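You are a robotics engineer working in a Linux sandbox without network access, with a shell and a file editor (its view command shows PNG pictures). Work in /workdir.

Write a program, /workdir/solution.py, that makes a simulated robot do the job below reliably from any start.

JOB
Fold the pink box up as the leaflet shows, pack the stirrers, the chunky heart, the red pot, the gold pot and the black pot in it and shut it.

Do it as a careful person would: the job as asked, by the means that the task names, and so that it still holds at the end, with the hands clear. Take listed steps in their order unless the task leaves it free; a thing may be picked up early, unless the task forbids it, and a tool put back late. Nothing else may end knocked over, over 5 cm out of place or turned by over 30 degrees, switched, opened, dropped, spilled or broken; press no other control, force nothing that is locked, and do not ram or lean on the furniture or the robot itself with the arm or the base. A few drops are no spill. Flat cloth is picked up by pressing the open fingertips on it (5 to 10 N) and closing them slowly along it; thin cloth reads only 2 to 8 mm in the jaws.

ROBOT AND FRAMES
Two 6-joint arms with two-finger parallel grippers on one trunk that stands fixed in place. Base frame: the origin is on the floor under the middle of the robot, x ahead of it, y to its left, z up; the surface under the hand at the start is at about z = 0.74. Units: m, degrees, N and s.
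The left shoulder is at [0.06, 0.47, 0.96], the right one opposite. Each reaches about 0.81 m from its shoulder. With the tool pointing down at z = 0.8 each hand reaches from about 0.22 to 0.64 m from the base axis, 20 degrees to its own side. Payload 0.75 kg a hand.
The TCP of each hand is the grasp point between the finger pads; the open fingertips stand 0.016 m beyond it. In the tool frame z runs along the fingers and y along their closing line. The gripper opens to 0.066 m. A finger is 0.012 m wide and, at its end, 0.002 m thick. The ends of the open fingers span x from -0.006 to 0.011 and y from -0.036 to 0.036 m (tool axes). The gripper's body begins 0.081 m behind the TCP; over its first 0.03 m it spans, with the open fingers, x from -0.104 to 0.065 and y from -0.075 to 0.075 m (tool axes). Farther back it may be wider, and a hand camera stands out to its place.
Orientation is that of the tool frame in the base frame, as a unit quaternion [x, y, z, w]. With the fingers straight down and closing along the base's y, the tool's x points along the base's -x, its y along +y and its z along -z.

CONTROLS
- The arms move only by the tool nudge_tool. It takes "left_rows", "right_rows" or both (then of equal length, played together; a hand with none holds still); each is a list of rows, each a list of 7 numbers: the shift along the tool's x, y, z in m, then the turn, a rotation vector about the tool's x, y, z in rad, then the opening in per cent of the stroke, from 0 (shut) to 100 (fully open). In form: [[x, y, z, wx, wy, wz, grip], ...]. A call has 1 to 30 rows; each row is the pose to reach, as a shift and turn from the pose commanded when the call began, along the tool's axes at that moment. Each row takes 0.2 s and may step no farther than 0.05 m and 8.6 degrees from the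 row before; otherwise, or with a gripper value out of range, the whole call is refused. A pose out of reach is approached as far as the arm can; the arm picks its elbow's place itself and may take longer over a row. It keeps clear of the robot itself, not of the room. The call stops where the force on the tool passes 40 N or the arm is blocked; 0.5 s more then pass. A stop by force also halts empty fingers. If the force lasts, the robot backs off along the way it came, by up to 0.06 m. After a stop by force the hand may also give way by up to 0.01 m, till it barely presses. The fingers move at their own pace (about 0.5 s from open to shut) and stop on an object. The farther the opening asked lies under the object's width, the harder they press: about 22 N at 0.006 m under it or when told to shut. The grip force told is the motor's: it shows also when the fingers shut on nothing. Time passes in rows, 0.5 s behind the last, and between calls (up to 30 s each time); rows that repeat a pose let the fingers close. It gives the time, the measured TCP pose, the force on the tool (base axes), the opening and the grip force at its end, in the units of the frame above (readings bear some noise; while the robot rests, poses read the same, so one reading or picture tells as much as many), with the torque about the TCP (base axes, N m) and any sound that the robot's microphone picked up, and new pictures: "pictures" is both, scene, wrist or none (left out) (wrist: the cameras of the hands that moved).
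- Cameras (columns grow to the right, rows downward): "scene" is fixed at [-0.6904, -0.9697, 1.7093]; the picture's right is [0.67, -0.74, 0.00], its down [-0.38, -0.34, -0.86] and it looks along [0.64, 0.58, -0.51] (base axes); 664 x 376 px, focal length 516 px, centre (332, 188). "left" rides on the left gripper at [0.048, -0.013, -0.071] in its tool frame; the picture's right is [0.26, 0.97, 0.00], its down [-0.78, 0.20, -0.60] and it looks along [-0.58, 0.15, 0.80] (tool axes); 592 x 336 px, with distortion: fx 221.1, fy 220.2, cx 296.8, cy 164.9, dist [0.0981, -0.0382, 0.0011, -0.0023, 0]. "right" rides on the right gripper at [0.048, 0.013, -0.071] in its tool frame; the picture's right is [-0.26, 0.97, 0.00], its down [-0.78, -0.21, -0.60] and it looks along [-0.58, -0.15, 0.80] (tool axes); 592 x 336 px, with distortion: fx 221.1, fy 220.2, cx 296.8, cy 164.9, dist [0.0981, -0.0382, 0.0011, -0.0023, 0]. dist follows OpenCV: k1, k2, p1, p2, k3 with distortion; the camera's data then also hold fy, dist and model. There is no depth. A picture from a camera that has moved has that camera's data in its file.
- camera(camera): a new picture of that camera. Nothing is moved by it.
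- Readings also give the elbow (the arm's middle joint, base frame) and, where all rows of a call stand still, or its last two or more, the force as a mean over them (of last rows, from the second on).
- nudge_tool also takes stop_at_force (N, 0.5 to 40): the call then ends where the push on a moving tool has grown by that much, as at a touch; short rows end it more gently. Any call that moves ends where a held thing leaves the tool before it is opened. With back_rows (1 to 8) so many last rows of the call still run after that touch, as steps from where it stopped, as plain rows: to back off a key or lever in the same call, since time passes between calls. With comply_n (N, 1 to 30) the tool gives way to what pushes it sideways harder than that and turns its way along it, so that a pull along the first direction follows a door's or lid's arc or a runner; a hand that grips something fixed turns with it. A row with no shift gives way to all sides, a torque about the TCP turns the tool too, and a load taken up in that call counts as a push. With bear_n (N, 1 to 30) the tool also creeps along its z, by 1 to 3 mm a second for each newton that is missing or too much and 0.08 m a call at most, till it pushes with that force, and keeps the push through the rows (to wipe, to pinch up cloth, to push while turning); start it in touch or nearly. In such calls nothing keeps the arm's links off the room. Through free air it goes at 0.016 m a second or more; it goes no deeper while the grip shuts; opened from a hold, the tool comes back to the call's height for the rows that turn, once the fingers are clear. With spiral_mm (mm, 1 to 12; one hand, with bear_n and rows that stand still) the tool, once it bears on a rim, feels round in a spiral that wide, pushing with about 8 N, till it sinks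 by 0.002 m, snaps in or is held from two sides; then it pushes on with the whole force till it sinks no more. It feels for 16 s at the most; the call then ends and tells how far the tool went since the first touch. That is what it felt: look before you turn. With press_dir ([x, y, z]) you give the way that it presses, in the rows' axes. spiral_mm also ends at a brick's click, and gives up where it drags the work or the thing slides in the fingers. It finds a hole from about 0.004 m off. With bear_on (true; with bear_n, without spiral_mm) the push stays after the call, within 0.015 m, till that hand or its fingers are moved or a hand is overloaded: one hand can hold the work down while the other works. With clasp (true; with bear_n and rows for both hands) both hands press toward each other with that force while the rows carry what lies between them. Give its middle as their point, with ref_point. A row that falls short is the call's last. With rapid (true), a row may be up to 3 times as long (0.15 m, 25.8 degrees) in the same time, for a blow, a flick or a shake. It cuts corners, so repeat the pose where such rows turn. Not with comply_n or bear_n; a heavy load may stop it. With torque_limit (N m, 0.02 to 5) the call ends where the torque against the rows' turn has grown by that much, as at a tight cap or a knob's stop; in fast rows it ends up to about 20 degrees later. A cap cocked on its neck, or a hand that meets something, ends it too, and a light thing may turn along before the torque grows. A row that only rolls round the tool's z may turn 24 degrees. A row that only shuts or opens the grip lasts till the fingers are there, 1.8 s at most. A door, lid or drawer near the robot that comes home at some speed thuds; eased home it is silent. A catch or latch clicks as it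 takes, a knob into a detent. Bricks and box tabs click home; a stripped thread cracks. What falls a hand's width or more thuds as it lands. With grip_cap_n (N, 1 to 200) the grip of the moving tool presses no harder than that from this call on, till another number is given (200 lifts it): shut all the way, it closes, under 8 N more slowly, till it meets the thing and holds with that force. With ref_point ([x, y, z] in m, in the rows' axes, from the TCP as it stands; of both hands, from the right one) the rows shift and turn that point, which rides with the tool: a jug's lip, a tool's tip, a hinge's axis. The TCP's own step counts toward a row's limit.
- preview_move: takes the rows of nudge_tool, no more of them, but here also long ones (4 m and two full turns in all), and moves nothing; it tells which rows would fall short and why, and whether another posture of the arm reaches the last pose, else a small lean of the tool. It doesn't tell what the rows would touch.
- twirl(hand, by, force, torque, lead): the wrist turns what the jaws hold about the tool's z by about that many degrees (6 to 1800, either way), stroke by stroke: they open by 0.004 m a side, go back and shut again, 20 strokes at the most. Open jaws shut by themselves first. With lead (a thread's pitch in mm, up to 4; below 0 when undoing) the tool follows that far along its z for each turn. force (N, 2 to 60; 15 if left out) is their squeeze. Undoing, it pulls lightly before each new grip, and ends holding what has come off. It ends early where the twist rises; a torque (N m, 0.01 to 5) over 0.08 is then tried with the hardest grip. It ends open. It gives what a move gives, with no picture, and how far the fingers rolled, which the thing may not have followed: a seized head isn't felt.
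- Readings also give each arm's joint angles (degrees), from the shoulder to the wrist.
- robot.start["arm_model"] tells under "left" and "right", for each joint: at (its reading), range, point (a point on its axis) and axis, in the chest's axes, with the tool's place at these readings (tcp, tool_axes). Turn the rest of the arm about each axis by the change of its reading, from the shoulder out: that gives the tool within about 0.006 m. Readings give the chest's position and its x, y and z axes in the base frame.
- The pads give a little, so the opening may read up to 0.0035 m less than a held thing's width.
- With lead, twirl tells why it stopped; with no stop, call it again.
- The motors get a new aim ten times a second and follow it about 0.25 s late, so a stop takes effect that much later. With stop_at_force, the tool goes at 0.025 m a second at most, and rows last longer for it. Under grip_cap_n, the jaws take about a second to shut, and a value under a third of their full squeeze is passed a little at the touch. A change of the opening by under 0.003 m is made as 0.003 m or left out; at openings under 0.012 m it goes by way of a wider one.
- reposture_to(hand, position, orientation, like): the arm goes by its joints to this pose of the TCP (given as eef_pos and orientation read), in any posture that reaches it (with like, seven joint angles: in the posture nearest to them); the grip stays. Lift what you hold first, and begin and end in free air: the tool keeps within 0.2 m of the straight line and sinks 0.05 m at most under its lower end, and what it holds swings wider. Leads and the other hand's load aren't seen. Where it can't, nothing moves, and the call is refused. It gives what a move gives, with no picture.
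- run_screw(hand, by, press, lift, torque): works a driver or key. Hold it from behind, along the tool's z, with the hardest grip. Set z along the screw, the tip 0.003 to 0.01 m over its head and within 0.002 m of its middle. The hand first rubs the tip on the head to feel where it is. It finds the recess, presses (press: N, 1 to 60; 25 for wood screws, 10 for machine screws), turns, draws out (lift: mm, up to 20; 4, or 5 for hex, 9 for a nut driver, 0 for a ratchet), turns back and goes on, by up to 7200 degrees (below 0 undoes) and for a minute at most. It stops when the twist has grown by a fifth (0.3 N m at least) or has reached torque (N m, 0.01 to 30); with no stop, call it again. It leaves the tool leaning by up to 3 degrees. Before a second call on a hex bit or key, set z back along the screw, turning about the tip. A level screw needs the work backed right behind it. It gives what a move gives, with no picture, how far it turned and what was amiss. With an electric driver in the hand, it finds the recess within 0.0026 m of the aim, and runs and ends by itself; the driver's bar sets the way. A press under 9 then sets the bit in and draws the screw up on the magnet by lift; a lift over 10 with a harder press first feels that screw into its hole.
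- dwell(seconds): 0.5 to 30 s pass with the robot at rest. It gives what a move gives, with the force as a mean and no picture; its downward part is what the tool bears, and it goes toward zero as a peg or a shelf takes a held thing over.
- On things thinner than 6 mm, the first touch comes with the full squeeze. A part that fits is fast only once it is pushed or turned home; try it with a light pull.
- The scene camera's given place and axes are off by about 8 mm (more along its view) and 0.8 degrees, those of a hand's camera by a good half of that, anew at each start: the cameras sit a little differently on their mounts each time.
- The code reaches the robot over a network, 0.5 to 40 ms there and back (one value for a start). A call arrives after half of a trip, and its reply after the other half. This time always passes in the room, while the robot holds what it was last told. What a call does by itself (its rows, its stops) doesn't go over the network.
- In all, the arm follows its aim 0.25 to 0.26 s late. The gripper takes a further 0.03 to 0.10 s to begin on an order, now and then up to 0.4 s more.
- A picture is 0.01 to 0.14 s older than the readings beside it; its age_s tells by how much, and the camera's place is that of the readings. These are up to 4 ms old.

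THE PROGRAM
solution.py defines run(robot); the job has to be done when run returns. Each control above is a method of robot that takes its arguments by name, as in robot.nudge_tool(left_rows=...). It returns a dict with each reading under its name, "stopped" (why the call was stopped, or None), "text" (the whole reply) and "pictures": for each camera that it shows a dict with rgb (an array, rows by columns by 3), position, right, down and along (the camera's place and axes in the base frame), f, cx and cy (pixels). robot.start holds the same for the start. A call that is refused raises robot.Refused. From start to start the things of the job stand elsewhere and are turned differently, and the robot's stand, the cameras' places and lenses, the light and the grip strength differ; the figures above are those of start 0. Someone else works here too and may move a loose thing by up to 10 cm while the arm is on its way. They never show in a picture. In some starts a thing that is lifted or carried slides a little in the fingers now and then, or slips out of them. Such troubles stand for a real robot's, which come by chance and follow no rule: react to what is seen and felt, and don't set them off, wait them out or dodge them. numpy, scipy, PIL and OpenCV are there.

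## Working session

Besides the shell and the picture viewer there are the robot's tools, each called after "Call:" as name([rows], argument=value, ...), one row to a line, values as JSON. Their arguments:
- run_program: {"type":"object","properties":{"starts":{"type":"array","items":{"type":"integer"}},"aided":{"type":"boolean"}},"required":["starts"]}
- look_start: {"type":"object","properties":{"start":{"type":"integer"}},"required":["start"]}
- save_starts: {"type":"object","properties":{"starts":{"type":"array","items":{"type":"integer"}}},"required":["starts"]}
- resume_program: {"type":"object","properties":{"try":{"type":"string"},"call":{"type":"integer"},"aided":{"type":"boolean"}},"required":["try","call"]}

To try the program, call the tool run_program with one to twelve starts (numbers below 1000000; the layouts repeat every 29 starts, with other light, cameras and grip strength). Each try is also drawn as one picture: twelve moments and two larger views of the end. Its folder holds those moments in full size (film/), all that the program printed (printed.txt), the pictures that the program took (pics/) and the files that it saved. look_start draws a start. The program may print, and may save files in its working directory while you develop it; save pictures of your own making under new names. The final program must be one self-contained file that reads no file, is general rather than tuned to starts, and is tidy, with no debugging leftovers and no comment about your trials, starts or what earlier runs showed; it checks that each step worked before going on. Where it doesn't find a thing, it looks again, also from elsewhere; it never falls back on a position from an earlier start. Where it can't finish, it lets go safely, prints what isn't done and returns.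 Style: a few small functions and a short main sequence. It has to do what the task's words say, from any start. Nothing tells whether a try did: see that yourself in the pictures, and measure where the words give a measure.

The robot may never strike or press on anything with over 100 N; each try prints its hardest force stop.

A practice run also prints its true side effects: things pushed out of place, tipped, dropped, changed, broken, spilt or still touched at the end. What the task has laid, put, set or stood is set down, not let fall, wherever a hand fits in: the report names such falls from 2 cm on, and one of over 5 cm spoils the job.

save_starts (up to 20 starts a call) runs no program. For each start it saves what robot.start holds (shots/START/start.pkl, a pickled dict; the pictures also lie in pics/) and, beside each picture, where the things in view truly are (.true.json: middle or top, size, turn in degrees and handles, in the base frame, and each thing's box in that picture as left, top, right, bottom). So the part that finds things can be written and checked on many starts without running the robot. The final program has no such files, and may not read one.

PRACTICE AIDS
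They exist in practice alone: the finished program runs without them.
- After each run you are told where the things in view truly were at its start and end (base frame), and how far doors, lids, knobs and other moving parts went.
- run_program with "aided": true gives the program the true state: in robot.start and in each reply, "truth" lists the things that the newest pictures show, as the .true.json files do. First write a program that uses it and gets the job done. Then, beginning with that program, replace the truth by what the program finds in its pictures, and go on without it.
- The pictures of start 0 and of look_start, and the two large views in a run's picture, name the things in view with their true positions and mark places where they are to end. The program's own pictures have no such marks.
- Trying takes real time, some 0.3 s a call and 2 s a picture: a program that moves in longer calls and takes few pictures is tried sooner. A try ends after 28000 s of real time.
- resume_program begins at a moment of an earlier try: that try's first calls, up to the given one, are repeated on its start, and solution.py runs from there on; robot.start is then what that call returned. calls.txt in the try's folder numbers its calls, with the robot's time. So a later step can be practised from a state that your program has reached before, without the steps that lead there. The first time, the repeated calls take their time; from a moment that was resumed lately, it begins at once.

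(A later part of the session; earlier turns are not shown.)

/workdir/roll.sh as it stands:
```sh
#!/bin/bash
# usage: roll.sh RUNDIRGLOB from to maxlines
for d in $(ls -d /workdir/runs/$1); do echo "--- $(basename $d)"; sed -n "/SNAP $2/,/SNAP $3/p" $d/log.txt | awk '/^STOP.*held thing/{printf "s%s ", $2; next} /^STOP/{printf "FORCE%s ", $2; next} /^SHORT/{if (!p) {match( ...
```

```bash
cd /workdir && cat v3/4_pack.py v3/5_shut.py v3/devrun.py
```

```text
# ------------------------------------------------------------------------------------------------ the things to pack

def arc(x, y, radius, start, end):
    return [(x + radius * np.cos(a), y + radius * np.sin(a)) for a in np.radians(np.arange(start, end + 1, 15))]


class Thing:
    """A thing's look, its grips and its berth in the box, given in mm and degrees.

    It shows its colours, the last one in its middle, between the heights of `band`, and looks the same after a turn
    by `period`. A grip is (x, y, azimuth, roll). The berth is a spot with the hand's lean and azimuth there."""

    def __init__(self, name, colours, outline, band, period, width, grips, berth):
        self.name, self.colours, self.period = name, colours, period
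        self.outline, self.band, self.width = np.array(outline) / 1000, np.array(band) / 1000, width / 1000
        self.grips = [(np.array([x, y]) / 1000, *np.radians([azimuth, roll])) for x, y, azimuth, roll in grips]
        self.spot, (self.lean, self.facing) = np.array(berth[:2]) / 1000, berth[2:]
        rim = np.vstack([np.linspace(a, b, int(np.linalg.norm(b - a) / 0.005) + 1, endpoint=False)
                         for a, b in zip(self.outline, np.roll(self.outline, -1, 0))])
        self.cloud = np.vstack([np.c_[rim * size, np.full(len(rim), self.band[1] * level)]
                                for size, level in ((1, 0.6), (1, 1), (0.5, 1))])

    def stencil(self, yaw, cell):
        """Weights that give 1 on a map of its footprint and 0 on an even one."""
        half = int((np.linalg.norm(self.outline, axis=1).max() + 0.007) / cell)
        inside = np.zeros((2 * half + 1,) * 2, np.uint8)
        corners = self.outline @ rz(yaw)[:2, :2].T / cell + half
        cv2.fillPoly(inside, [np.round(corners * 16).astype(np.int32)], 1, shift=4)
        ring = (ndimage.distance_transform_edt(inside == 0) * cell < 0.0061) & (inside == 0)
        return (inside / inside.sum() - ring / ring.sum()).astype(np.float32) / 2


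def pot(colour, berth):
    grips = [(0, 0, azimuth, 0) for azimuth in range(0, 360, 15)]
    return Thing(f"{colour} pot", [colour], arc(0, 0, 17.3, 0, 345), (20, 31), 0, 35, grips, berth)


THINGS = [Thing("stirrers", ["wood", "teal"], mirrored([(56.5, -10), (56.5, 10)]), (0, 17), 180, 20,
                [(0, 0, azimuth, roll) for azimuth in (0, 180) for roll in (0, -12, 12, -24, 24)], (52, -6, 23, 75)),
          Thing("chunky heart", ["wood"], [(0, -24.7), *arc(11.2, 8.8, 15.8, -45, 120), *arc(-11.2, 8.8, 15.8, 45, 225)],
                (0, 18), 360, 47, [(s * 5.6, 3.2, azimuth - s * 45, 0) for s in (1, -1) for azimuth in (0, 180)],
                (-48, 33, 34, 121)),
          pot("red", (14, 50, 24, 120)), pot("gold", (-42, -42, 13, 90)), pot("black", (4, -3, 21, 130))]


def coloured(view, colours, vivid):
    """+1 where the picture has one of the colours, at least so vivid, -1 elsewhere and 0 where the fingers hide it."""
    r, g, b = np.moveaxis(cv2.GaussianBlur(view.rgb, (0, 0), 0.7), 2, 0)
    value = np.maximum(r, np.maximum(g, b)) + 5
    warm, yellow = (r - g) / value, (g - b) / value
    masks = {"red": warm > 0.55 * vivid,
             "gold": (yellow > 0.38 * vivid) & (warm > 0.15 * vivid),
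             "black": (value * vivid < 0.55 * np.median(value[view.free > 0])) & (np.abs(warm) < 0.25),
             "wood": (yellow > 0.14 * vivid) & (yellow < 0.45) & (warm > 0) & (warm < 0.33),
             "teal": warm < -0.35}
    return view.free * (2 * np.any([masks[colour] for colour in colours], 0).astype(np.float32) - 1)


def locate(view, thing, near, span, vivid=1.0):
    """How well, up to 1, and where within `span` of a guess the thing's footprint suits the picture best."""
    whole, middle = coloured(view, thing.colours, vivid), coloured(view, thing.colours[-1:], vivid)
    camera, fine_turns = view.camera(), range(-8, 9, 2) if thing.period else [0]
    for cell, reach, turns in ((0.002, span, range(0, thing.period + 1, 10)), (0.0007, 0.005, fine_turns)):
        count = int((reach + 0.066) / cell)
        ys, xs = cell * np.mgrid[-count:count + 1, -count:count + 1]
        layers = [apply(near, np.stack([xs, ys, np.full_like(xs, z)], -1)) for z in thing.band]
        footprint = np.minimum(*[sample(whole, view.pixels(camera, pts)) * view.shows(camera, pts) for pts in layers])
        weight = (0.8 + 0.2 * sample(middle, view.pixels(camera, layers[1]))) * (np.maximum(abs(xs), abs(ys)) <= reach)
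        options = []
        for yaw in np.radians(turns):
            scores = weight * cv2.filter2D(footprint, -1, thing.stencil(yaw, cell), borderType=cv2.BORDER_CONSTANT)
            options.append((scores.max(), slid(near, [xs.flat[scores.argmax()], ys.flat[scores.argmax()], yaw])))
        score, near = best(options)
    return score, near


# ----------------------------------------------------------------------------------------------------------- packing

CARRY = 0.07
STAND_EDGE = np.array([0.17, 0.833])
# spots that together give the left hand's camera a view of all that it reaches of the table
LOOKOUTS = [(0.38, 0.17), (0.53, 0.2), (0.37, 0.33), (0.33, 0.04), (0.5, 0.06),
            (0.52, 0.38), (0.27, 0.2), (0.38, -0.08), (0.62, 0.25), (0.3, 0.45)]


def seek(rig, thing, places):
    """Looks for a thing where it was last and then all over the table, noting the place of every thing that is seen."""
    arm, likeliest = rig.left, (0.4, None)
    lookouts = [(x, y, 0) for x, y in LOOKOUTS]
    if thing in places:
        x, y = places.pop(thing)[:2, 3]
        lookouts[:0] = (x, y, 0), (x, y, -50)
    for x, y, turn in lookouts:
        way = [x, y, TABLE] - SHOULDER[arm.hand]
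        rig.swing(arm, viewpoint(arm, [x, y, TABLE], np.degrees(np.arctan2(way[1], way[0])) + turn, 8, 0, 0.3), gap=STROKE)
        view = rig.look(arm)
        seen = {other: locate(view, other, flat(x, y, 0), 0.18) for other in THINGS}
        places.update({other: place for other, (score, place) in seen.items() if score > 0.66})
        noted(rig, view, thing, seen)  # DEV
        if thing in places:
            return places[thing]
        likeliest = best([likeliest, seen[thing]])
    if likeliest[1] is None:
        raise Trouble(f"the {thing.name} cannot be found")
    return places.setdefault(thing, likeliest[1])


def hand_cloud(gap):
    """Points on the fingers' edges, on their rail and under the camera, in the tool's frame."""
    root = [(-0.023, 0, -0.05), (0.023, 0, -0.05), (0.023, 0.029, -0.05), (-0.023, 0.029, -0.05)]
    finger = np.linspace(FINGER[:4], root, 15).reshape(-1, 3) + Y * gap / 2
    rail = np.mgrid[-0.02:0.021:0.02, -0.075:0.076:0.015, -0.081:-0.08].reshape(3, -1).T
    camera = np.mgrid[0.035:0.066:0.01, -0.035:0.011:0.009, -0.072:-0.07].reshape(3, -1).T
    return np.vstack([finger, finger * [1, -1, 1], rail, camera])


def gets_to(arm, T, gap):
    """Whether the arm reaches a pose with ease and with the hand clear of the robot's stand."""
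    if not arm.at_ease(T):
        return False
    pts = apply(fk(arm.hand, arm.motors(T)), hand_cloud(gap))
    return np.hypot(*np.maximum(pts[:, ::2] - STAND_EDGE, 0).T).min() > 0.016


def grasp_at(thing, lean, spot, azimuth, roll=0.0):
    """The hand on a thing that stands on a spot, with the camera on the side of the wrist."""
    way, height = rz(azimuth)[:, 0], thing.band[1]
    middle, pointing = pose(rotmat(roll * way), [*spot, height / 2 + 0.008 * abs(roll)]), slant(way, lean)
    return hand_at(middle, pointing * (0.3 * height - 0.001), pointing, np.cross(Z, way))


def room(obstacles, poses, cloud):
    """The clearance of a cloud of points at each pose, as far as it matters."""
    return obstacles.query([apply(T, cloud) for T in poses], distance_upper_bound=0.01)[0].min(1).clip(0, 0.009)


def grip_options(arm, obstacles, thing, place, lean):
    """The grips in the thing's frame that the arm gets to, rated by their clearance, the wrist's ease and their roll."""
    options, gap = [], thing.width + 0.022
    for grip in (grasp_at(thing, lean, *grip) for grip in thing.grips):
        take = place @ grip
        if gets_to(arm, take, gap) and arm.reaches(raised(take, CARRY)):
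            q = arm.motors(take)
            ease = min(q[4], 0.6) - 0.1 * abs(q[3]) - 0.1 * abs(q[5])
            options.append((room(obstacles, [take], hand_cloud(gap))[0] + 0.005 * ease - 0.04 * abs(take[2, 1]), grip))
    return options


def put_options(arm, obstacles, box, thing, grip, lean):
    """The hand's poses in the box that the arm reaches, rated by their clearance and their nearness to the berth."""
    spots, options = thing.spot + 0.008 * np.mgrid[-14:15, -9:10].reshape(2, -1).T, []
    spots = spots[(np.abs(spots) < [0.075, 0.066]).all(1)]
    cloud = np.vstack([hand_cloud(thing.width + 0.006), apply(inv(grip), thing.cloud)])
    for turn in (0, -20, 20):
        puts = [raised(grasp_at(thing, lean, spot, np.radians(thing.facing + turn)), CARD) for spot in spots]
        scores = room(obstacles, [box.place @ put for put in puts], cloud[apply(puts[0], cloud)[:, 2] > 0.012])
        scores -= 0.15 * np.linalg.norm(spots - thing.spot, axis=1) + 5e-5 * abs(turn)
        chosen = next((i for i in np.argsort(-scores) if arm.at_ease(box.place @ puts[i])), None)
        if chosen is not None:
            options.append((scores[chosen], puts[chosen]))
    return options


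def plan(arm, box, thing, places):
    """The grip in the thing's frame and the hand's pose in the box that best keep clear of the walls and the others."""
    others = [apply(place, other.cloud) for other, place in places.items() if other is not thing]
    obstacles, options = cKDTree(np.vstack([apply(box.place, surface(box.angles, 0.004)), *others])), []
    for lean in range(10 + (thing.lean - 10) % 7, 42, 7):
        grips = grip_options(arm, obstacles, thing, places[thing], lean)
        if grips:
            merit, grip = best(grips)
            options += [(score + 0.5 * merit - 1e-4 * abs(lean - thing.lean), grip, put)
                        for score, put in put_options(arm, obstacles, box, thing, grip, lean)]
    if not options:
        raise Trouble(f"the {thing.name} cannot be reached")
    return best(options)[1:]


def pick(rig, thing, place, grip, trusted):
    """Takes a thing up after a close look, which may fail if its place is trusted; tells whether it is in the fingers."""
    arm = rig.left
    close = arm.within_reach(place @ grip @ pose(p=-0.09 * Z))
    rig.swing(arm, close if gets_to(arm, close, STROKE) else raised(close, 0.035), gap=STROKE)
    view = rig.look(arm)
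    score, now = best([locate(view, thing, place, 0.03, vivid) for vivid in (1, 0.65)])
    noted(rig, view, thing, {thing: (score, now)})  # DEV
    if score < 0.45 and trusted:
        score, now = 1, place
    take, (distance, turn) = now @ grip, apart(now, place)
    if score < 0.45 or distance > 0.018 or turn > 0.3 or not arm.reaches(take):
        return False
    rig.swing(arm, raised(take, 0.035), gap=thing.width + 0.022)
    rig.go(arm, take, speed=0.01)
    rig.go(arm, take, take, gap=0, grip_cap_n=200)
    tru(rig, f"   gripped {arm.gap}")  # DEV
    if abs(arm.gap - thing.width) < 0.007:
        return rig.go(arm, raised(take, CARRY), speed=0.015)
    rig.go(arm, take, gap=STROKE)
    rig.go(arm, raised(take, CARRY))
    return False


def put_in(rig, thing, grip, put):
    """Carries what the left hand holds just over the walls and sets it down; gives up where it slips out."""
    arm, underside = rig.left, apply(inv(grip), np.c_[thing.outline, np.zeros(len(thing.outline))])
    way = [raised(T, TABLE + CARRY - apply(T, underside)[:, 2].min()) for T in arm.way_to(raised(put, CARRY))]
    if rig.go(arm, *way, speed=0.018) and rig.go(arm, raised(put, 0.015), speed=0.012):
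        rig.go(arm, put, put, speed=0.005)
    tru(rig, f"   put {arm.gap} {arm.force}")  # DEV
    rig.go(arm, arm.aim, gap=arm.gap + 0.008)
    rig.go(arm, arm.within_reach(raised(arm.aim, 0.09)), speed=0.015)


def pack_one(rig, box, thing, places):
    """Puts a thing in the box, again and again till it is seen there."""
    for attempt in range(8):
        frame = box.look(rig.left, FRONT_VIEW)
        place = seek(rig, thing, places)
        if (np.abs(apply(inv(box.place), place[:3, 3])[:2]) < [0.09, 0.078]).all():
            return
        grip, put = plan(rig.left, box, thing, places)
        if pick(rig, thing, place, grip, trusted=attempt > 1):
            put_in(rig, thing, grip, frame @ put)
            places[thing] = laid_flat(rig.left.aim @ inv(grip))
    raise Trouble(f"the {thing.name} cannot be put in the box")


def pack_things(rig, box):
    places = {}
    for thing in THINGS:
        if thing not in places:
            seek(rig, thing, places)
    for thing in THINGS:
        pack_one(rig, box, thing, places)
    rig.park(rig.left)


# -------------------------------------------------------------------------------------------------- shutting the lid

# the back wall's and the lid's angle, how far up the lid the right hand pushes, and the hand's lean
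LID_PATH = [(55, 0, 0.14, 58), (75, 3, 0.13, 52), (88, 12, 0.125, 50), (89, 20, 0.113, 48), (89, 30, 0.1, 47),
            (89, 45, 0.066, 40), (89, 52, 0.058, 37), (89, 62, 0.06, 35), (89, 67, 0.06, 33)]


def behind_lid(frame, back, lid, along, lean, out=0.002):
    """The open right hand with one finger on the lid and the other behind the back wall."""
    return hand_at(frame, [0, *on_lid(back, lid, along, out)], slant(-Y, lean), -Y, STROKE / 2)


def before_box(frame, y, z):
    """The shut left hand, pointing at the box from the front."""
    return hand_at(frame, [0, y - 0.002, z], slant(Y, 42), -Y)


def lid_states(*states):
    return [{"back wall": back, "lid": lid, "lid flap": flap} for back, lid, flap in states]


def lower_lid(rig, box, frame):
    """The right hand brings the lid two thirds of the way down, while the left one keeps the box from sliding."""
    left, right = rig.arms
    front = box.look(left, FRONT_VIEW)
    rig.swing(left, before_box(front, -0.12, 0.1), gap=0)
    rig.go(left, before_box(front, -0.11, 0.042))
    rig.go(left, before_box(front, -0.092, 0.042), speed=0.005)
    back, lid = box.angles["back wall"], box.angles.get("lid", 0)
    path = [step for step in LID_PATH[:-1] if step[0] + step[1] > back + lid + 10] + LID_PATH[-1:]
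    along, lean = path[0][2] + 0.01, path[0][3] + 2
    rig.swing(right, behind_lid(frame, back, lid, along + 0.05, lean, 0.025), gap=STROKE)
    rig.go(right, behind_lid(frame, back, lid, along, lean, 0.02))
    rig.go(right, *[behind_lid(frame, *step) for step in [(back, lid, along, lean), *path]], speed=0.005)
    rig.go(left, before_box(front, -0.13, 0.06), before_box(front, -0.15, 0.12))
    box.angles.update({"back wall": 90, "lid": 61})


def tuck_flap(rig, box, frame, more):
    """The left hand pushes the flap in behind the front wall while the lid goes down; tells whether it is in."""
    def at(lid, flap, along, out=0.0012):
        return before_box(front, *on_lid(90, lid, along, out, flap))

    def push(lid, flap, force):
        return force * front[:3, :3] @ rx(np.radians(90 + lid + flap))[:, 2]

    left, right = rig.arms
    front = box.look(left, FLAP_VIEW, *lid_states(*[(90, lid, box.angles["lid flap"]) for lid in (52, 61, 70)]))
    start, rest = box.angles["back wall"] + box.angles["lid"] - 90, box.angles["lid flap"]
    rig.swing(left, at(start, rest, 0.032, 0.04), gap=0)
    rig.go(left, at(start, rest, 0.032, 0.013))
    rig.go(left, *[at(start + 1, flap, 0.032) for flap in np.linspace(rest, 85, 4)], speed=0.004, push=push(start, 85, 3))
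    tru(rig, f"   flap pushed {left.tip(front)}")  # DEV
    steps = [(start + 3, 103, 0.031, 32), (70, 112 + more, 0.03, 30),
             (75, 114 + more, 0.028, 28), (80, 111 + more, 0.024, 26)]
    rig.move({left: [at(lid, flap, along) for lid, flap, along, _ in steps],
              right: [behind_lid(frame, 89, lid + 4, 0.06, lean) for lid, _, _, lean in steps]},
             pushes={left: push(80, 100, 5)}, speed=0.005)
    tru(rig, f"   lid down {left.tip(front)}")  # DEV
    rig.go(left, before_box(front, -0.1, 0.07), push=0 * Z, speed=0.01)
    rig.go(left, before_box(front, -0.14, 0.11))
    box.look(left, FLAP_VIEW, *lid_states((88, 83, 92), (90, 74, 89), (88, 82, 60), (88, 88, 88)))
    y, z = on_lid(box.angles["back wall"], box.angles["lid"], PANELS["lid flap"].width, flap=box.angles["lid flap"])
    log("flap tip", y, z)  # DEV
    return y > -0.084 and z < 0.05


def get_flap_in(rig, box, frame):
    """Tucks the flap in; where it lands on the front wall, the lid is let up and the flap bent further."""
    for more in (0, 6, 12):
        if tuck_flap(rig, box, frame, more):
            return
        rig.go(rig.right, behind_lid(frame, *LID_PATH[-1]), speed=0.004)
        box.angles["lid flap"] = 60
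    raise Trouble("the lid's flap does not go in")


def press_lid(rig, box, frame):
    """The left hand presses the lid home and holds it till its creases have set."""
    left, right = rig.arms
    rig.swing(left, before_box(box.place, -0.06, 0.115), gap=0)
    rig.go(left, before_box(box.place, -0.06, 0.054), speed=0.004, push=-5 * Z)
    rig.press(left, -10 * Z)
    rig.wait(9)
    tru(rig, f"   lid pressed {left.tip(box.place)}")  # DEV
    rig.go(right, *[raised(shifted(right.aim, back * frame[:3, 1]), up) for back, up in ((0.006, 0.006), (0.02, 0.16))])
    unpin(rig, left)


def shut_lid(rig, box):
    for _ in range(3):
        states = (box.angles["back wall"], box.angles.get("lid", 0)), (55, 35), (55, 55)
        guesses = [{"back wall": back + more, "lid": lid} for more in (-7, 0, 7) for back, lid in states]
        frame = box.look(rig.right, LID_VIEW, *guesses)
        lower_lid(rig, box, frame)
        get_flap_in(rig, box, frame)
        press_lid(rig, box, frame)
        rig.park(rig.right)
        box.look(rig.left, FLAP_VIEW, *lid_states((88, 94, 85), (88, 83, 92), (88, 70, 65), (88, 55, 60), (55, 55, 60)))
        if box.angles["back wall"] + box.angles["lid"] > 176:
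            rig.park(rig.left)
            return
    raise Trouble("the lid does not stay shut")


# ----------------------------------------------------------------------------------------------------------- the job

STEPS = [raise_sides, fold_ears, raise_front, roll_inner_wall, raise_back, crease_lid, pack_things, shut_lid]


def let_go(rig):
    """Sets down what is carried, opens the fingers and takes both hands away."""
    rig.regain(rig.arms)
    for arm in rig.arms[::-1]:
        with suppress(Trouble, rig.robot.Refused):
            if arm.squeeze > 5 and arm.gap > 0.015 and arm.aim[2, 3] > TABLE + CARRY:
                rig.go(arm, raised(arm.aim, TABLE + 0.02 - arm.aim[2, 3]), speed=0.005, stop_at_force=15)
            rig.go(arm, arm.aim, arm.aim, gap=min(STROKE, arm.gap + 0.012), push=0 * Z)
            rig.park(arm)


def carry_out(step, rig, box):
    """Does a step; after trouble it begins once more with free hands."""
    try:
        step(rig, box)
    except (Trouble, rig.robot.Refused):
        log("RETRY", traceback.format_exc()[-300:])  # DEV
        let_go(rig)
        step(rig, box)


def run(robot):
    rig, todo = Rig(robot), list(STEPS)
    try:
        box = Box(rig, calibrate(rig))
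        while todo:
            carry_out(todo[0], rig, box)
            todo.pop(0)
    except Exception as trouble:
        let_go(rig)
        print(f"Stopped: {trouble}. Not done:", ", ".join(step.__name__.replace("_", " ") for step in todo))

# ---------------------------------------------------------------- DEV
import os, traceback, time, pickle
LOGF = []
def log(*a):
    LOGF.append(" ".join(str(x) for x in a))
np.set_printoptions(precision=4, suppress=True, linewidth=200)
TRUTH = {}
class Proxy:
    def __init__(s, robot, n=0):
        s.robot, s.n, s.start, s.Refused, s.last, s.hist, s.short = robot, n, robot.start, robot.Refused, robot.start, [], 0
    def __getattr__(s, name):
        def f(**kw):
            s.n += 1
            r = s.last = getattr(s.robot, name)(**kw)
            TRUTH.update({x["name"].replace("pink box ", ""): x for x in r.get("truth") or []})
            if r.get("stopped"): log("STOP", s.n, r["stopped"][:90])
            if "out of reach" in r["text"]:
                s.short += 1; log("SHORT", s.n, [l[:150] for l in r["text"].split("\n") if "out of reach" in l])
            if r.get("heard"): log("HEARD", s.n, r["heard"])
            s.hist.append((s.n, name, {k: v for k, v in r.items() if k != "pictures"}))
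            return r
        return f
def short(n): return "".join(w[0] for w in n.split()).upper()
LAST = {}
def changes():
    out = []
    for k, x in sorted(TRUTH.items()):
        if "now" in x and abs(x["now"] - LAST.get(k, 0)) > 2.5:
            LAST[k] = x["now"]; out.append(f"{short(k)}={x['now']:.0f}")
    return " ".join(out)
def planar(T): return np.array([T[0, 3], T[1, 3], np.arctan2(T[1, 0], T[0, 0]) % (2 * np.pi)])
def tru(rig, tag="", minor=False):
    b = TRUTH.get("pink box")
    log(f"[{rig.robot.n}]", tag, changes(), f"t{b['tilt']}" if b and b["tilt"] else "")
MIDS = {"pink box": (0, 0), "right side": (122.2, 0), "left side": (-122.2, 0), "front wall": (0, -112), "back wall": (0, 112), "lid": (0, 219), "inner wall": (0, -169), "wall top": (0, -141),
        "right front ear": (122.9, -113), "left front ear": (-122.9, -113), "right back ear": (122.9, 113), "left back ear": (-122.9, 113)}
def true_box(rig):
    t = {x["name"].replace("pink box ", ""): x for x in rig.robot.last.get("truth") or []}
    b = t.get("pink box") or TRUTH.get("pink box")
    if b is None: return None
    ks = [k for k in MIDS if k in t and abs(t[k]["centre"][2] - 0.7412) < 0.002]
    if len(ks) < 3 or "lid" not in ks: return flat(*b["centre"][:2], np.radians(b["yaw"]))
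    A = np.array([MIDS[k] for k in ks]) / 1e3; B = np.array([t[k]["centre"][:2] for k in ks])
    a, bb = (A - A.mean(0)) @ [1, 1j], (B - B.mean(0)) @ [1, 1j]
    yaw = np.angle((bb * a.conj()).sum())
    return flat(*(B.mean(0) - rz(yaw)[:2, :2] @ A.mean(0)), yaw)
SHOTS = []
def keep(rig, v, tag, **more):
    SHOTS.append(dict(tag=tag, n=rig.robot.n, pic=v.pic, cam=v.camera(), truth=dict(TRUTH), box=true_box(rig), tools=[(a.tool(), a.gap) for a in rig.arms], hand=v.arm.hand if v.arm else "scene", **more))
def note(box, view, fit, guesses):
    rig = box.rig
    keep(rig, view, "box", place=box.place, angles=dict(box.angles), guesses=guesses)
    T = true_box(rig)
    e = "" if T is None else ((planar(fit.place) - planar(T)) * [1e3, 1e3, 57.3]).round().astype(int)
    bad = " ".join(f"{short(k)}:{a:.0f}/{TRUTH[k]['now']:.0f}" if k in TRUTH else f"{short(k)}:{a:.0f}" for k, a in fit.angles.items() if guesses and k in guesses[0] or k in TRUTH and abs(a - TRUTH[k]["now"]) > 6)
    changes()
    log(f"[{rig.robot.n}] #{len(SHOTS) - 1}{view.arm.hand[0] if view.arm else 's'} {fit.share:.2f}", (planar(fit.place) * [1e3, 1e3, 57.3]).round().astype(int), e, bad)
def noted(rig, view, thing, seen):
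    keep(rig, view, "thing " + thing.name)
    out = []
    for t, (sc, T) in seen.items():
        x = TRUTH.get(t.name)
        if t is thing or sc > 0.66 and x and np.linalg.norm(T[:2, 3] - x["centre"][:2]) > 0.02:
            e = "" if x is None else (((T[:2, 3] - x["centre"][:2]) * 1e3).round().astype(int), x["tilt"])
            out.append(f"{t.name[:4]} {sc:.2f} {(T[:2, 3] * 1e3).round().astype(int)} {e}".replace("array", ""))
    log(f"[{rig.robot.n}] #{len(SHOTS) - 1}", *out)
def snapshot(rig, box, name):
    robot, rig.robot = rig.robot, None
    pickle.dump((robot.n, rig, box, TRUTH), open(f"state_{name}.pkl", "wb"))
    rig.robot = robot
    log("== SNAP", name, robot.n)
def run(robot):
    import sys, types
    mod = sys.modules.setdefault(Arm.__module__, types.ModuleType(Arm.__module__))
    for k, v in list(globals().items()):
        if isinstance(v, type): setattr(mod, k, v)
    t0 = time.time()
    robot = Proxy(robot)
    try:
        names = [s.__name__ for s in STEPS]
        if RESUME:
            robot.n, rig, box, t = pickle.load(open(RESUME, "rb"))
            TRUTH.update(t); changes()
            rig.robot = robot
            for a in rig.arms: a.note(robot.start)
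            rig.regain(rig.arms)
            first = names.index(RESUME.split("state_")[1][:-4])
        else:
            rig, first = Rig(robot), 0
            box = Box(rig, calibrate(rig))
        for step in STEPS[first:]:
            snapshot(rig, box, step.__name__)
            if step.__name__ == UNTIL: break
            carry_out(step, rig, box)
        print("ended")
    except Exception:
        log(traceback.format_exc()[-900:]); print(traceback.format_exc()[-70:])
    log("real", round(time.time() - t0), "cpu", round(time.process_time()))
    open("log.txt", "w").write("\n".join(LOGF) + "\n")
    pickle.dump(robot.hist, open("hist.pkl", "wb")); pickle.dump(SHOTS, open("shots.pkl", "wb"))
def st(rig, frame, tag):
    l, r = rig.arms
    if "wall top" not in TRUTH: return
    T = {k: TRUTH[k]["now"] for k in ("front wall", "wall top", "inner wall", "left side", "right side")}
    log(f"[{rig.robot.n}]", tag, " ".join(f"{short(k)}{v:.0f}" for k, v in T.items()), "t", TRUTH["pink box"]["tilt"], "L", (l.tip(frame) * 1e3).round(), round(l.gap * 1e3, 1), l.squeeze, "R", (r.tip(frame) * 1e3).round(1), r.force[2])

def end(rig, box): pass
STEPS.append(end)

def sl(rig, frame):
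    r = rig.right
    T = {k: TRUTH[k]["now"] for k in ("back wall", "lid", "lid flap") if k in TRUTH}
    log(f"[{rig.robot.n}]", " ".join(f"{short(k)}{v:.0f}" for k, v in T.items()), "t", TRUTH["pink box"]["tilt"], "R", (r.tip(frame, -STROKE / 2) * 1e3).round(), r.force.round())
```

```bash
cd /workdir && cat tmp/strk.py; ls runs | tail -15; sed -n 455,482p runs/092_start154/calls.txt | cut -c1-200; ./roll.sh '093_start154' crease_lid pack_things 40
```

```text
import sys
exec(open('/workdir/v3/dev.py').read())
run,a,b=sys.argv[1],int(sys.argv[2]),int(sys.argv[3])
n,rig,box,_=state(run,sys.argv[4] if len(sys.argv)>4 else 'crease_lid'); arm=rig.right
for k,c,r in hist(run):
    if a<=k<=b and 'right_orientation' in r and c!='camera':
        arm.note(r); T=arm.tool()
        t={x['name'].replace('pink box ',''):x for x in r.get('truth') or []}
        A,B=sorted((apply(T,TIP+s*Y*arm.gap/2) for s in (1,-1)),key=lambda p:-p[0])
        L=t.get('lid',{}).get('centre',[0,0,0])
        print(k,c[:3],'in',((A-[L[0],L[1],TABLE])*1e3).round(1),'out',((B-[L[0],L[1],TABLE])*1e3).round(1),round(arm.gap*1e3,1),arm.squeeze,arm.force,'lid',L[:2],[t[x]['now'] for x in ('right lid wing',) if x in t])
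089_start141
090_start141
091_start141
092_start147
092_start148
092_start149
092_start150
092_start151
092_start152
092_start153
092_start154
092_start155
092_start156
093_start149
093_start154
455 909.5 s nudge_tool
456 911.3 s nudge_tool
457 912.2 s nudge_tool
458 913.4 s nudge_tool
459 915.5 s nudge_tool
460 915.6 s camera
461 918.1 s nudge_tool
462 918.1 s camera
463 921.6 s nudge_tool
464 922.7 s nudge_tool
465 924.1 s nudge_tool
466 925.0 s nudge_tool
467 926.2 s nudge_tool
468 931.7 s nudge_tool
469 933.5 s nudge_tool
470 935.2 s nudge_tool
471 936.2 s nudge_tool
472 937.5 s nudge_tool
473 938.7 s nudge_tool
474 940.9 s nudge_tool
475 940.9 s camera
476 944.4 s nudge_tool
477 945.5 s nudge_tool
478 946.5 s nudge_tool
479 947.4 s nudge_tool
480 948.6 s nudge_tool
481 950.1 s nudge_tool
482 951.9 s nudge_tool
--- 093_start154
== SNAP crease_lid 404
[406] #37r 0.82 [390 -70 180] [1 -2 0] T:0 BW:37/38 LF:30/37
[414] #38r 0.75 [388 -77 181] [1 13 0] T:1 BW:37/37 LF:30/37
[416] #39r 0.68 [388 -76 181] [1 14 0] LF:30/37 LLW:-1/0
[421] seat floor 2.9 gap 52.1/51.8 0.0 t37
[426] stroke 36 0.1 LLW=13 t37
[431] #40r 0.76 [388 -76 180] [0 14 -1] LF:31/37 LLW:12/13
[436] seat floor 2.6 gap 54.1/50.9 8.0 t37
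[443] stroke 44 6.4 LLW=67 t37
[448] #41r 0.73 [388 -76 180] [1 14 -1] LF:31/37 LLW:39/37
[453] seat floor 3.3 gap 57.1/58.0 4.6 LLW=40 t36
[458] over 134 0.1 LLW=146 t36
[463] #42r 0.73 [387 -76 180] [0 13 -1] LF:31/37 LLW:88/87
[465] #43r 0.72 [387 -76 180] [0 13 -1] T:1 BW:36/36 LF:31/37
[473] #44r 0.72 [404 -79 180] [0 12 -1] T:1 BW:36/36 LF:31/37
[475] #45r 0.83 [403 -78 180] [-1 13 -1] RLW:-1/0
[480] seat floor 3.8 gap 48.8/51.8 0.1 t36
[484] stroke 28 0.0 RLW=10 t36
[489] #46r 0.81 [406 -77 180] [-1 12 -1] RLW:10/10
[494] seat floor 3.6 gap 47.9/51.2 0.1 BW=35 t35
FORCE496 [499] stroke 20 0.0 t35
[504] #47r 0.81 [415 -75 180] [-1 12 -1] RLW:13/12
[509] seat floor 3.7 gap 49.5/50.7 0.1 t34
[516] stroke 44 4.1 RLW=62 t34
[521] #48r 0.81 [419 -74 180] [-1 11 -1] RLW:35/34
[526] seat floor 3.5 gap 56.1/58.0 0.1 t34
[531] over 129 0.0 RLW=130 t34
[536] #49r 0.81 [423 -73 180] [1 11 -1] RLW:78/77
[541] seat floor 3.9 gap 47.9/49.1 0.1 t34
[546] over 152 0.0 RLW=158 t34
[551] #50r 0.79 [425 -72 180] [0 11 -1] RLW:96/95
[553] #51r 0.81 [426 -72 180] [1 11 -1] LF:37/37
[558] seat floor 4.1 gap 56.4/58.0 0.1 t34
[563] over 103 0.1 LF=101 t34
[568] #52r 0.83 [427 -69 180] [1 11 -1] LF:59/59
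[570] #53r 0.74 [429 -68 179] [3 12 -2] T:1 BW:37/34
[578] #54r 0.83 [375 -69 180] [0 -3 0] T:0 BW:34/35
== SNAP pack_things 579
```

```bash
cd /workdir && sed -n 1,200p v3/2_see.py
```

```text
# --------------------------------------------------------------------------------------------------- the box's shape

CARD = 0.0026
SIDE = {1: "right", -1: "left"}
END = {1: "back", -1: "front"}


def mirrored(half):
    return half + [(-x, y) for x, y in half[::-1]]


def design():
    """Each panel's parent and its outline in the flat blank (mm), whose first and last corner lie on the crease."""
    inner = [(93.6, -144.4), (91.6, -193.8), (70, -193.8), (66, -196.7), (38, -196.7), (34, -193.8)]
    wing = [(92.4, 141.7), (111.2, 153), (124.4, 170.3), (135.2, 191.5), (135.2, 278), (92.4, 294.8)]
    wall = [(96.5, -83.2), (147.7, -83.2), (147.7, 83.2), (96.5, 83.2)]
    ear = [(100, 83.2), (100, 142.7), (135.7, 142.7), (145.8, 122.8), (145.8, 83.2)]
    panels = {"base": (None, mirrored([(96.5, 86.5), (96.5, -86.5)])),
              "front wall": ("base", mirrored([(97.5, -86.5), (97.5, -137.5)])),
              "wall top": ("front wall", mirrored([(95.5, -137.5), (95.5, -144.4)])),
              "inner wall": ("wall top", mirrored(inner)),
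              "back wall": ("base", mirrored([(96.3, 86.5), (96.3, 137.7)])),
              "lid": ("back wall", mirrored([(92.4, 137.7), (92.4, 300.5)])),
              "lid flap": ("lid", mirrored([(87.7, 300.5), (75.6, 344.1)]))}
    for s, side in SIDE.items():
        panels[f"{side} lid wing"] = ("lid", [(s * x, y) for x, y in wing])
        panels[f"{side} side"] = ("base", [(s * x, y) for x, y in wall])
        for t, end in END.items():
            panels[f"{side} {end} ear"] = (f"{side} side", [(s * x, t * y) for x, y in ear])
    return panels


class Panel:
    """A panel of the blank, with its crease and with points along its edges."""

    def __init__(self, parent, outline):
        self.parent, self.outline = parent, np.c_[outline, np.zeros(len(outline))] / 1000
        a, b, middle = self.outline[0], self.outline[-1], self.outline.mean(0)
        self.pivot = (a + b) / 2 + Z * CARD / 2
        self.outward = unit(np.cross(Z, b - a))
        self.outward *= np.sign(self.outward @ (middle - a))
        self.width = ((self.outline - a) @ self.outward).max()
        self.points, self.along = along_lines(zip(self.outline, np.roll(self.outline, -1, 0)), 0.004)
        self.normals = np.cross(self.along, Z)
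        self.normals *= np.sign(((self.points - middle) * self.normals).sum(1))[:, None]

    def fold(self, degrees):
        R = rotmat(np.radians(degrees) * np.cross(self.outward, Z))
        return pose(R, self.pivot - R @ self.pivot)


def cell_of(pts):
    """The row and column of points of the flat blank in its map."""
    return np.clip(pts[:, 1] * 2000 + 420, 0, 1139).astype(int), np.clip(pts[:, 0] * 2000 + 320, 0, 639).astype(int)


def blank_map():
    """The number of the panel in each cell of the flat blank, or -1."""
    labels = np.full((1140, 640), -1, np.int16)
    for i, panel in enumerate(PANELS.values()):
        cv2.fillPoly(labels, [np.column_stack(cell_of(panel.outline)[::-1]).astype(np.int32)], i)
    return labels


PANELS = {name: Panel(*entry) for name, entry in design().items()}
BLANK = blank_map()
EDGE_OWNER = np.concatenate([[i] * len(panel.points) for i, panel in enumerate(PANELS.values())])
EDGE_POINTS = np.vstack([panel.points for panel in PANELS.values()])
EDGE_ALONG = np.vstack([panel.along for panel in PANELS.values()])
EDGE_NORMALS = np.vstack([panel.normals for panel in PANELS.values()])
EDGE_IS_CUT = BLANK[cell_of(EDGE_POINTS + 0.0015 * EDGE_NORMALS)] < 0


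def tray(angles):
    """Where the base lies in the box's frame: on the table, or in the air if the box is "tipped" onto its lid."""
    return PANELS["base"].fold(angles["back wall"]) if angles.get("tipped") else np.eye(4)


def frames(angles):
    """Where each panel lies in the box's frame for the given angles of the creases."""
    found = {None: tray(angles)}
    for name, panel in PANELS.items():
        found[name] = found[panel.parent] @ panel.fold(angles[name]) if angles.get(name) else found[panel.parent]
    return np.array(list(found.values())[1:])


def turned(Ts, vectors):
    return np.einsum("nij,nj->ni", Ts[:, :3, :3], vectors)


def placed(Ts, pts):
    return turned(Ts, pts) + Ts[:, :3, 3]


def surface(angles, spacing):
    """Points spread over the panels, in the box's frame."""
    xs, ys = np.meshgrid(np.arange(-0.144, 0.15, spacing), np.arange(-0.19, 0.345, spacing))
    pts = np.c_[xs.ravel(), ys.ravel(), np.full(xs.size, CARD / 2)]
    owner = BLANK[cell_of(pts)]
    return placed(frames(angles)[owner[owner >= 0]], pts[owner >= 0])


def first_hit(Ts, eye, targets):
    """How far along the rays from the eye, as a share of the way to each target, the box is met."""
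    nearest = np.full(len(targets), np.inf)
    for i, T in enumerate(Ts):
        start, rays = (eye - T[:3, 3]) @ T[:3, :3], (targets - eye) @ T[:3, :3]
        share = (np.clip(start[2], 0, CARD) - start[2]) / (rays[:, 2] + 1e-12)
        hit = (share > 0) & (BLANK[cell_of(start + share[:, None] * rays)] == i)
        nearest[hit] = np.minimum(nearest[hit], share[hit])
    return nearest


def visible_edges(Ts, eye, pixel):
    """The edge points at which the eye sees pink beside a cut face or the background; `pixel` is a pixel's angle.

    Gives their panels, their places in the blank, and the ways along them and from the pink side across them."""
    owner, upper = np.tile(EDGE_OWNER, 2), np.repeat([1.0, -1.0], len(EDGE_OWNER))[:, None]
    in_blank = np.tile(EDGE_POINTS, (2, 1)) + (upper > 0) * CARD * Z
    pts, face = placed(Ts[owner], in_blank), Ts[owner, :3, 2] * upper
    along, normal = (turned(Ts[owner], np.tile(vectors, (2, 1))) for vectors in (EDGE_ALONG, EDGE_NORMALS))
    sight = pts - eye
    reach, across = np.linalg.norm(sight, axis=1), np.cross(sight, along)
    across /= np.linalg.norm(across, axis=1, keepdims=True) + 1e-12
    broad = CARD * np.abs((across * face).sum(1)) > pixel * reach
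    on_cut = np.tile(EDGE_IS_CUT, 2) & ((sight * normal).sum(1) < 0) & broad
    across *= np.sign((across * np.where(on_cut[:, None], -face, normal)).sum(1))[:, None]
    pink, close, beyond = (first_hit(Ts, eye, pts + across * (k * pixel * reach)[:, None]) for k in (-3, 0.6, 4))
    outline = ((sight * face).sum(1) < 0) & np.isinf(close) & np.isinf(beyond)
    seen = np.isfinite(pink) & (outline | on_cut & (close > 1 - 0.004 / reach))
    return owner[seen], in_blank[seen], along[seen], across[seen]


# --------------------------------------------------------------------------------------- finding the box in pictures

FINGER = np.array([(-1, 0, 16), (9, 0, 16), (9, 2, 16), (-1, 2, 16), (18, 20, -24),
                   (-25, 0, -50), (26, 0, -50), (28, 36, -50), (-25, 36, -50)]) / 1000
CAMERA_SPREAD = np.array([0.008, 0.008, 0.008, 0.002, 0.002, 0.002])


def project(pic, pts):
    """The pixels of points given in the camera's frame."""
    z = np.maximum(pts[..., 2], 1e-4)
    x, y = pts[..., 0] / z, pts[..., 1] / z
    if "dist" in pic:
        k1, k2, p1, p2, k3 = pic["dist"]
        r2 = np.minimum(x * x + y * y, 2.6)
        k = 1 + r2 * (k1 + r2 * (k2 + r2 * k3))
        x, y = x * k + 2 * p1 * x * y + p2 * (r2 + 2 * x * x), y * k + p1 * (r2 + 2 * y * y) + 2 * p2 * x * y
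    return np.stack([pic["f"] * x + pic["cx"], pic.get("fy", pic["f"]) * y + pic["cy"]], -1)


def sample(image, xy):
    rows = np.clip(xy, -9, 9999).astype(np.float32).reshape(-1, xy.shape[-2], 2)
    return cv2.remap(image, rows, None, cv2.INTER_LINEAR, borderMode=cv2.BORDER_REPLICATE).reshape(xy.shape[:-1])


class View:
    """A picture with its pinkness, its brightness and the part of it that no finger hides."""

    def __init__(self, pic, arm=None):
        self.pic, self.arm, self.told = pic, arm, camera_pose(pic)
        self.rgb = (pic["rgb"] * (arm.balance if arm else 1)).astype(np.float32)
        r, g, b = np.moveaxis(self.rgb, 2, 0)
        self.pink, self.value = np.minimum(r - g, 1.5 * (r + b - 2 * g)), np.maximum(r, np.maximum(g, b))
        free = np.ones(r.shape, np.uint8)
        if arm is not None:
            self.q = arm.q
            for side in (1, -1):
                corners = (FINGER + Y * arm.gap / 2) * [1, side, 1]
                edges = np.vstack([np.linspace(a, b, 6) for a in corners for b in corners])
                hull = cv2.convexHull(self.pixels(arm.mount @ twist(arm.error[9:]), edges).astype(np.int32))
                cv2.fillConvexPoly(free, hull, 0)
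        self.free = cv2.erode(free, np.ones((7, 7), np.uint8), borderValue=0).astype(np.float32)

    def camera(self, error=None):
        """The camera's true pose, by the arm's calibration or by another one."""
        if self.arm is None:
            return self.told
        error = self.arm.error if error is None else error
        return self.arm.correction(self.q, error) @ self.told @ twist(error[9:])

    def pixels(self, T, pts):
        return project(self.pic, apply(inv(T), pts))

    def shows(self, T, pts):
        local = apply(inv(T), pts)
        ahead = (local[..., 2] > 0.03) & (np.hypot(local[..., 0], local[..., 1]) < 1.5 * local[..., 2])
        return ahead & (sample(self.free, project(self.pic, local)) > 0.5)


def cross_lines(view, T, pts, along, across, reach):
    """Lines of pixels across projected edges, their directions and the offsets of their samples."""
    uv = view.pixels(T, pts)
    tangent = view.pixels(T, pts + along * 1e-3) - uv
    normal = tangent[:, ::-1] * [-1, 1] / (np.linalg.norm(tangent, axis=1, keepdims=True) + 1e-9)
    normal *= np.sign(((view.pixels(T, pts + across * 1e-3) - uv) * normal).sum(1))[:, None]
    steps = np.arange(-reach - 4, reach + 4.01, 0.5)
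    return uv[:, None] + steps[:, None] * normal[:, None], normal, steps
```

```bash
cd /workdir && python3 tmp/strk.py 093s154 476 517 | cut -c1-170; echo; ./roll.sh '093_start149' crease_lid pack_things 40
```

```text
476 nud in [-84.6  -4.7  77.5] out [-146.6   -5.5   74.9] 62.0 0.1 [ 2.  -0.2  3. ] lid [0.407, -0.294] [0.2]
477 nud in [-86.1  -5.4  13.7] out [-148.1   -6.2   11.1] 62.0 0.1 [ 2.3 -0.6  3. ] lid [0.407, -0.294] [0.2]
478 nud in [-87.1  -6.6   4.3] out [-148.5   -7.1    1.8] 61.4 0.0 [-2.4 -2.1 20.6] lid [0.407, -0.294] [0.2]
479 nud in [-87.2  -6.6   4.2] out [-149.2   -7.2    1.6] 62.0 0.5 [ 1.5 -1.1 21.6] lid [0.407, -0.294] [0.2]
480 nud in [-87.5  -6.5   4.1] out [-136.3   -7.1    2.1] 48.8 0.1 [-7.7 -3.9 28.4] lid [0.407, -0.294] [0.3]
481 nud in [-87.4  -6.5   4. ] out [-135.5   -7.1    2.2] 48.2 10.1 [-3.4 -1.7 31.6] lid [0.407, -0.294] [0.5]
482 nud in [-87.2  -6.7   4.1] out [-133.6   -7.2   14. ] 47.5 7.9 [-15.2  -7.9  32.3] lid [0.407, -0.294] [16.9]
483 nud in [-86.8  -6.2   4. ] out [-130.9   -6.8   20. ] 46.9 5.3 [-14.4  -6.8  26.7] lid [0.407, -0.294] [26.1]
484 nud in [-86.9  -6.1   4.5] out [-119.7   -6.3   21.6] 37.0 0.0 [-11.2  -5.9  17.6] lid [0.407, -0.294] [10.1]
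485 nud in [-87.   -6.    4.5] out [-119.3   -6.2   21.7] 36.6 0.1 [-10.9  -6.2  18.3] lid [0.407, -0.294] [10.1]
486 nud in [-87.5  -5.5   6. ] out [-152.7   -5.9   15.8] 66.0 0.1 [ 6.7  3.3 -6.1] lid [0.409, -0.293] [10.1]
487 nud in [-87.7  -5.4  83.8] out [-153.7   -5.8   84. ] 66.0 0.1 [ 7.2  3.  -2.7] lid [0.409, -0.293] [10.1]
488 nud in [-21.2 -76.1 119.2] out [-87.2 -76.7 119.2] 66.0 0.0 [-8.8 -1.8  0. ] lid [0.409, -0.293] [10.1]
490 nud in [-83.9  -5.1  76.9] out [-145.    -5.5   76.1] 61.1 0.0 [ 2.  -0.8  3.2] lid [0.409, -0.293] [10.1]
491 nud in [-86.4  -6.1  14.5] out [-147.5   -6.4   13.5] 61.1 0.1 [1.8 0.9 3.1] lid [0.409, -0.293] [10.1]
492 nud in [-88.   -7.6   4.2] out [-148.1   -7.9    3.5] 60.1 0.0 [-2.  -1.  19.2] lid [0.409, -0.293] [10.1]
493 nud in [-87.9  -7.6   4.1] out [-148.6   -8.     3.2] 60.7 0.1 [-2.4 -2.1 21.4] lid [0.409, -0.293] [10.1]
494 nud in [-88.3  -7.5   3.9] out [-136.2   -7.9    3.5] 47.9 0.1 [-7.9 -5.8 30.7] lid [0.409, -0.293] [10.1]
495 nud in [-88.1  -7.6   4. ] out [-134.3   -7.9    3.6] 46.2 9.3 [-5.8 -4.6 28.3] lid [0.409, -0.293] [10.1]
496 nud in [-88.4  -7.2   4.7] out [-132.6   -7.7   14.1] 45.2 6.0 [2.7 2.1 4. ] lid [0.409, -0.293] [24.4]
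497 rep in [-88.4  -7.3   4.6] out [-132.6   -7.7   14. ] 45.2 6.6 [2.1 1.6 4.5] lid [0.409, -0.293] [24.2]
498 rep in [-88.8  -7.2   4.7] out [-132.8   -7.7   14. ] 44.9 4.7 [0.1 0.1 1.5] lid [0.409, -0.293] [24.2]
499 nud in [-93.5  -7.4   4. ] out [-127.7   -7.8   16.4] 36.3 0.0 [-13.3  -5.6  25.4] lid [0.412, -0.292] [12.2]
500 nud in [-93.6  -7.3   4.2] out [-128.2   -7.6   17.4] 37.0 0.1 [-13.   -6.2  16.4] lid [0.412, -0.292] [12.2]
501 nud in [-95.5  -6.7   5.7] out [-160.4   -6.8   13. ] 65.3 0.0 [ 6.3  3.1 -5.8] lid [0.419, -0.291] [12.2]
502 nud in [-95.2  -7.4  85. ] out [-160.5   -7.4   85.1] 65.3 0.2 [ 6.1  3.  -3.3] lid [0.419, -0.291] [12.2]
503 nud in [-27.8 -76.1 120. ] out [-93.1 -76.6 120. ] 65.3 0.2 [-7.1 -1.6 -1. ] lid [0.419, -0.291] [12.2]
505 nud in [-85.3  -4.9  78. ] out [-144.7   -5.3   77. ] 59.4 0.1 [1.7 0.4 3.4] lid [0.419, -0.291] [12.2]
506 nud in [-86.5  -5.4  14.3] out [-145.9   -5.7   13.3] 59.4 0.1 [2.1 0.1 3.2] lid [0.419, -0.291] [12.2]
507 nud in [-87.9  -6.6   4.2] out [-146.6   -6.9    3.4] 58.7 0.1 [-1.1 -3.3 18.6] lid [0.419, -0.291] [12.2]
508 nud in [-87.7  -6.3   4.1] out [-149.7   -6.6    3. ] 62.0 0.1 [-0.6 -0.9 19.6] lid [0.419, -0.291] [12.2]
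509 nud in [-87.8  -6.6   3.8] out [-137.2   -6.9    3.3] 49.5 0.1 [-8.4 -5.  28.6] lid [0.419, -0.291] [12.2]
510 nud in [-87.7  -6.3   3.9] out [-134.6   -6.5    3.3] 46.9 8.6 [-6.4 -4.2 28.5] lid [0.419, -0.291] [12.4]
511 nud in [-87.4  -6.4   3.8] out [-132.6   -6.8   13.5] 46.2 6.4 [-15.3  -6.5  34.1] lid [0.419, -0.291] [26.9]
512 nud in [-87.2  -6.4   4.1] out [-129.9   -6.7   19.7] 45.5 9.0 [-16.   -7.   30.6] lid [0.419, -0.291] [36.2]
513 nud in [-87.1  -6.2   4.2] out [-126.6   -6.5   25. ] 44.6 6.2 [-16.4  -6.4  28.2] lid [0.419, -0.291] [45.0]
514 nud in [-87.9  -6.    4.4] out [-122.5   -6.4   29.8] 42.9 6.3 [-15.9  -6.3  22.5] lid [0.419, -0.291] [54.1]
515 nud in [-87.4  -5.7   4.4] out [-117.8   -6.1   33.7] 42.2 3.9 [-18.1  -8.5  24.6] lid [0.419, -0.291] [62.3]
516 dwe in [-87.7  -6.5   4.4] out [-118.    -6.8   33.8] 42.2 4.1 [-15.3  -8.   23.5] lid [0.42, -0.29] [62.5]
517 nud in [-87.3  -5.9   4.5] out [-117.    -6.1   32.6] 40.9 0.1 [ 3.2  1.1 10.6] lid [0.42, -0.29] [34.2]

--- 093_start149
== SNAP crease_lid 350
[352] #31r 0.84 [387 -75 180] [6 -3 -1] T:0 BW:38/38
[360] #32r 0.70 [384 -72 181] [6 13 -1] T:1 BW:37/38
[362] #33r 0.82 [384 -71 181] [6 14 -1] LLW:-0/0
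[367] seat floor 2.9 gap 52.9/51.8 6.0 t37
[372] stroke 36 0.1 LLW=14 t37
[377] #34r 0.82 [384 -71 180] [6 14 -1] LLW:14/14
[382] seat floor 2.6 gap 52.2/50.6 6.4 t37
[389] stroke 44 3.7 LLW=69 t37
[394] #35r 0.81 [385 -71 180] [6 14 -1] LLW:40/39
[399] seat floor 2.7 gap 57.3/58.0 3.5 t36
[404] over 135 0.0 LLW=147 t36
[409] #36r 0.83 [384 -71 179] [5 13 -2] LLW:87/86
[414] seat floor 2.4 gap 43.7/42.5 6.9 BW=36 LLW=91 t36
[419] over 152 0.0 LLW=162 t36
[424] #37r 0.85 [383 -71 179] [6 13 -1] LLW:98/97
[426] #38r 0.73 [383 -72 179] [6 12 -1] T:1 BW:35/35
[434] #39r 0.72 [401 -76 180] [5 12 -1] T:1 BW:35/36
[436] #40r 0.88 [401 -76 180] [5 12 -1] RLW:0/0
[441] seat floor 2.6 gap 49.6/51.8 0.1 t35
[448] stroke 44 4.3 RLW=53 t35
[453] #41r 0.88 [403 -75 180] [5 12 -1] RLW:29/28
[458] seat floor 2.8 gap 43.7/46.5 0.0 t35
[465] stroke 44 3.9 RLW=82 t35
[470] #42r 0.88 [405 -74 180] [5 11 -1] RLW:47/47
[475] seat floor 2.9 gap 55.5/58.0 0.0 t35
[480] over 145 0.1 RLW=152 t35
[485] #43r 0.87 [408 -72 181] [6 12 -1] RLW:91/90
[487] #44r 0.72 [407 -73 181] [5 11 -1] LF:30/30
[492] seat floor 3.6 gap 44.8/46.9 0.0 t35
[497] stroke 36 0.0 LF=88 t34
[502] #45r 0.73 [407 -71 181] [4 12 -1] LF:44/44
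[507] seat floor 3.5 gap 55.9/58.0 0.0 t34
[512] over 103 0.0 LF=101 t34
[517] #46r 0.72 [409 -69 181] [5 11 -1] LF:59/59
[519] #47r 0.78 [412 -68 180] [8 12 -2] T:1 BW:37/34
[527] #48r 0.88 [373 -70 179] [5 -3 -1] T:0 BW:34/35
== SNAP pack_things 528
```

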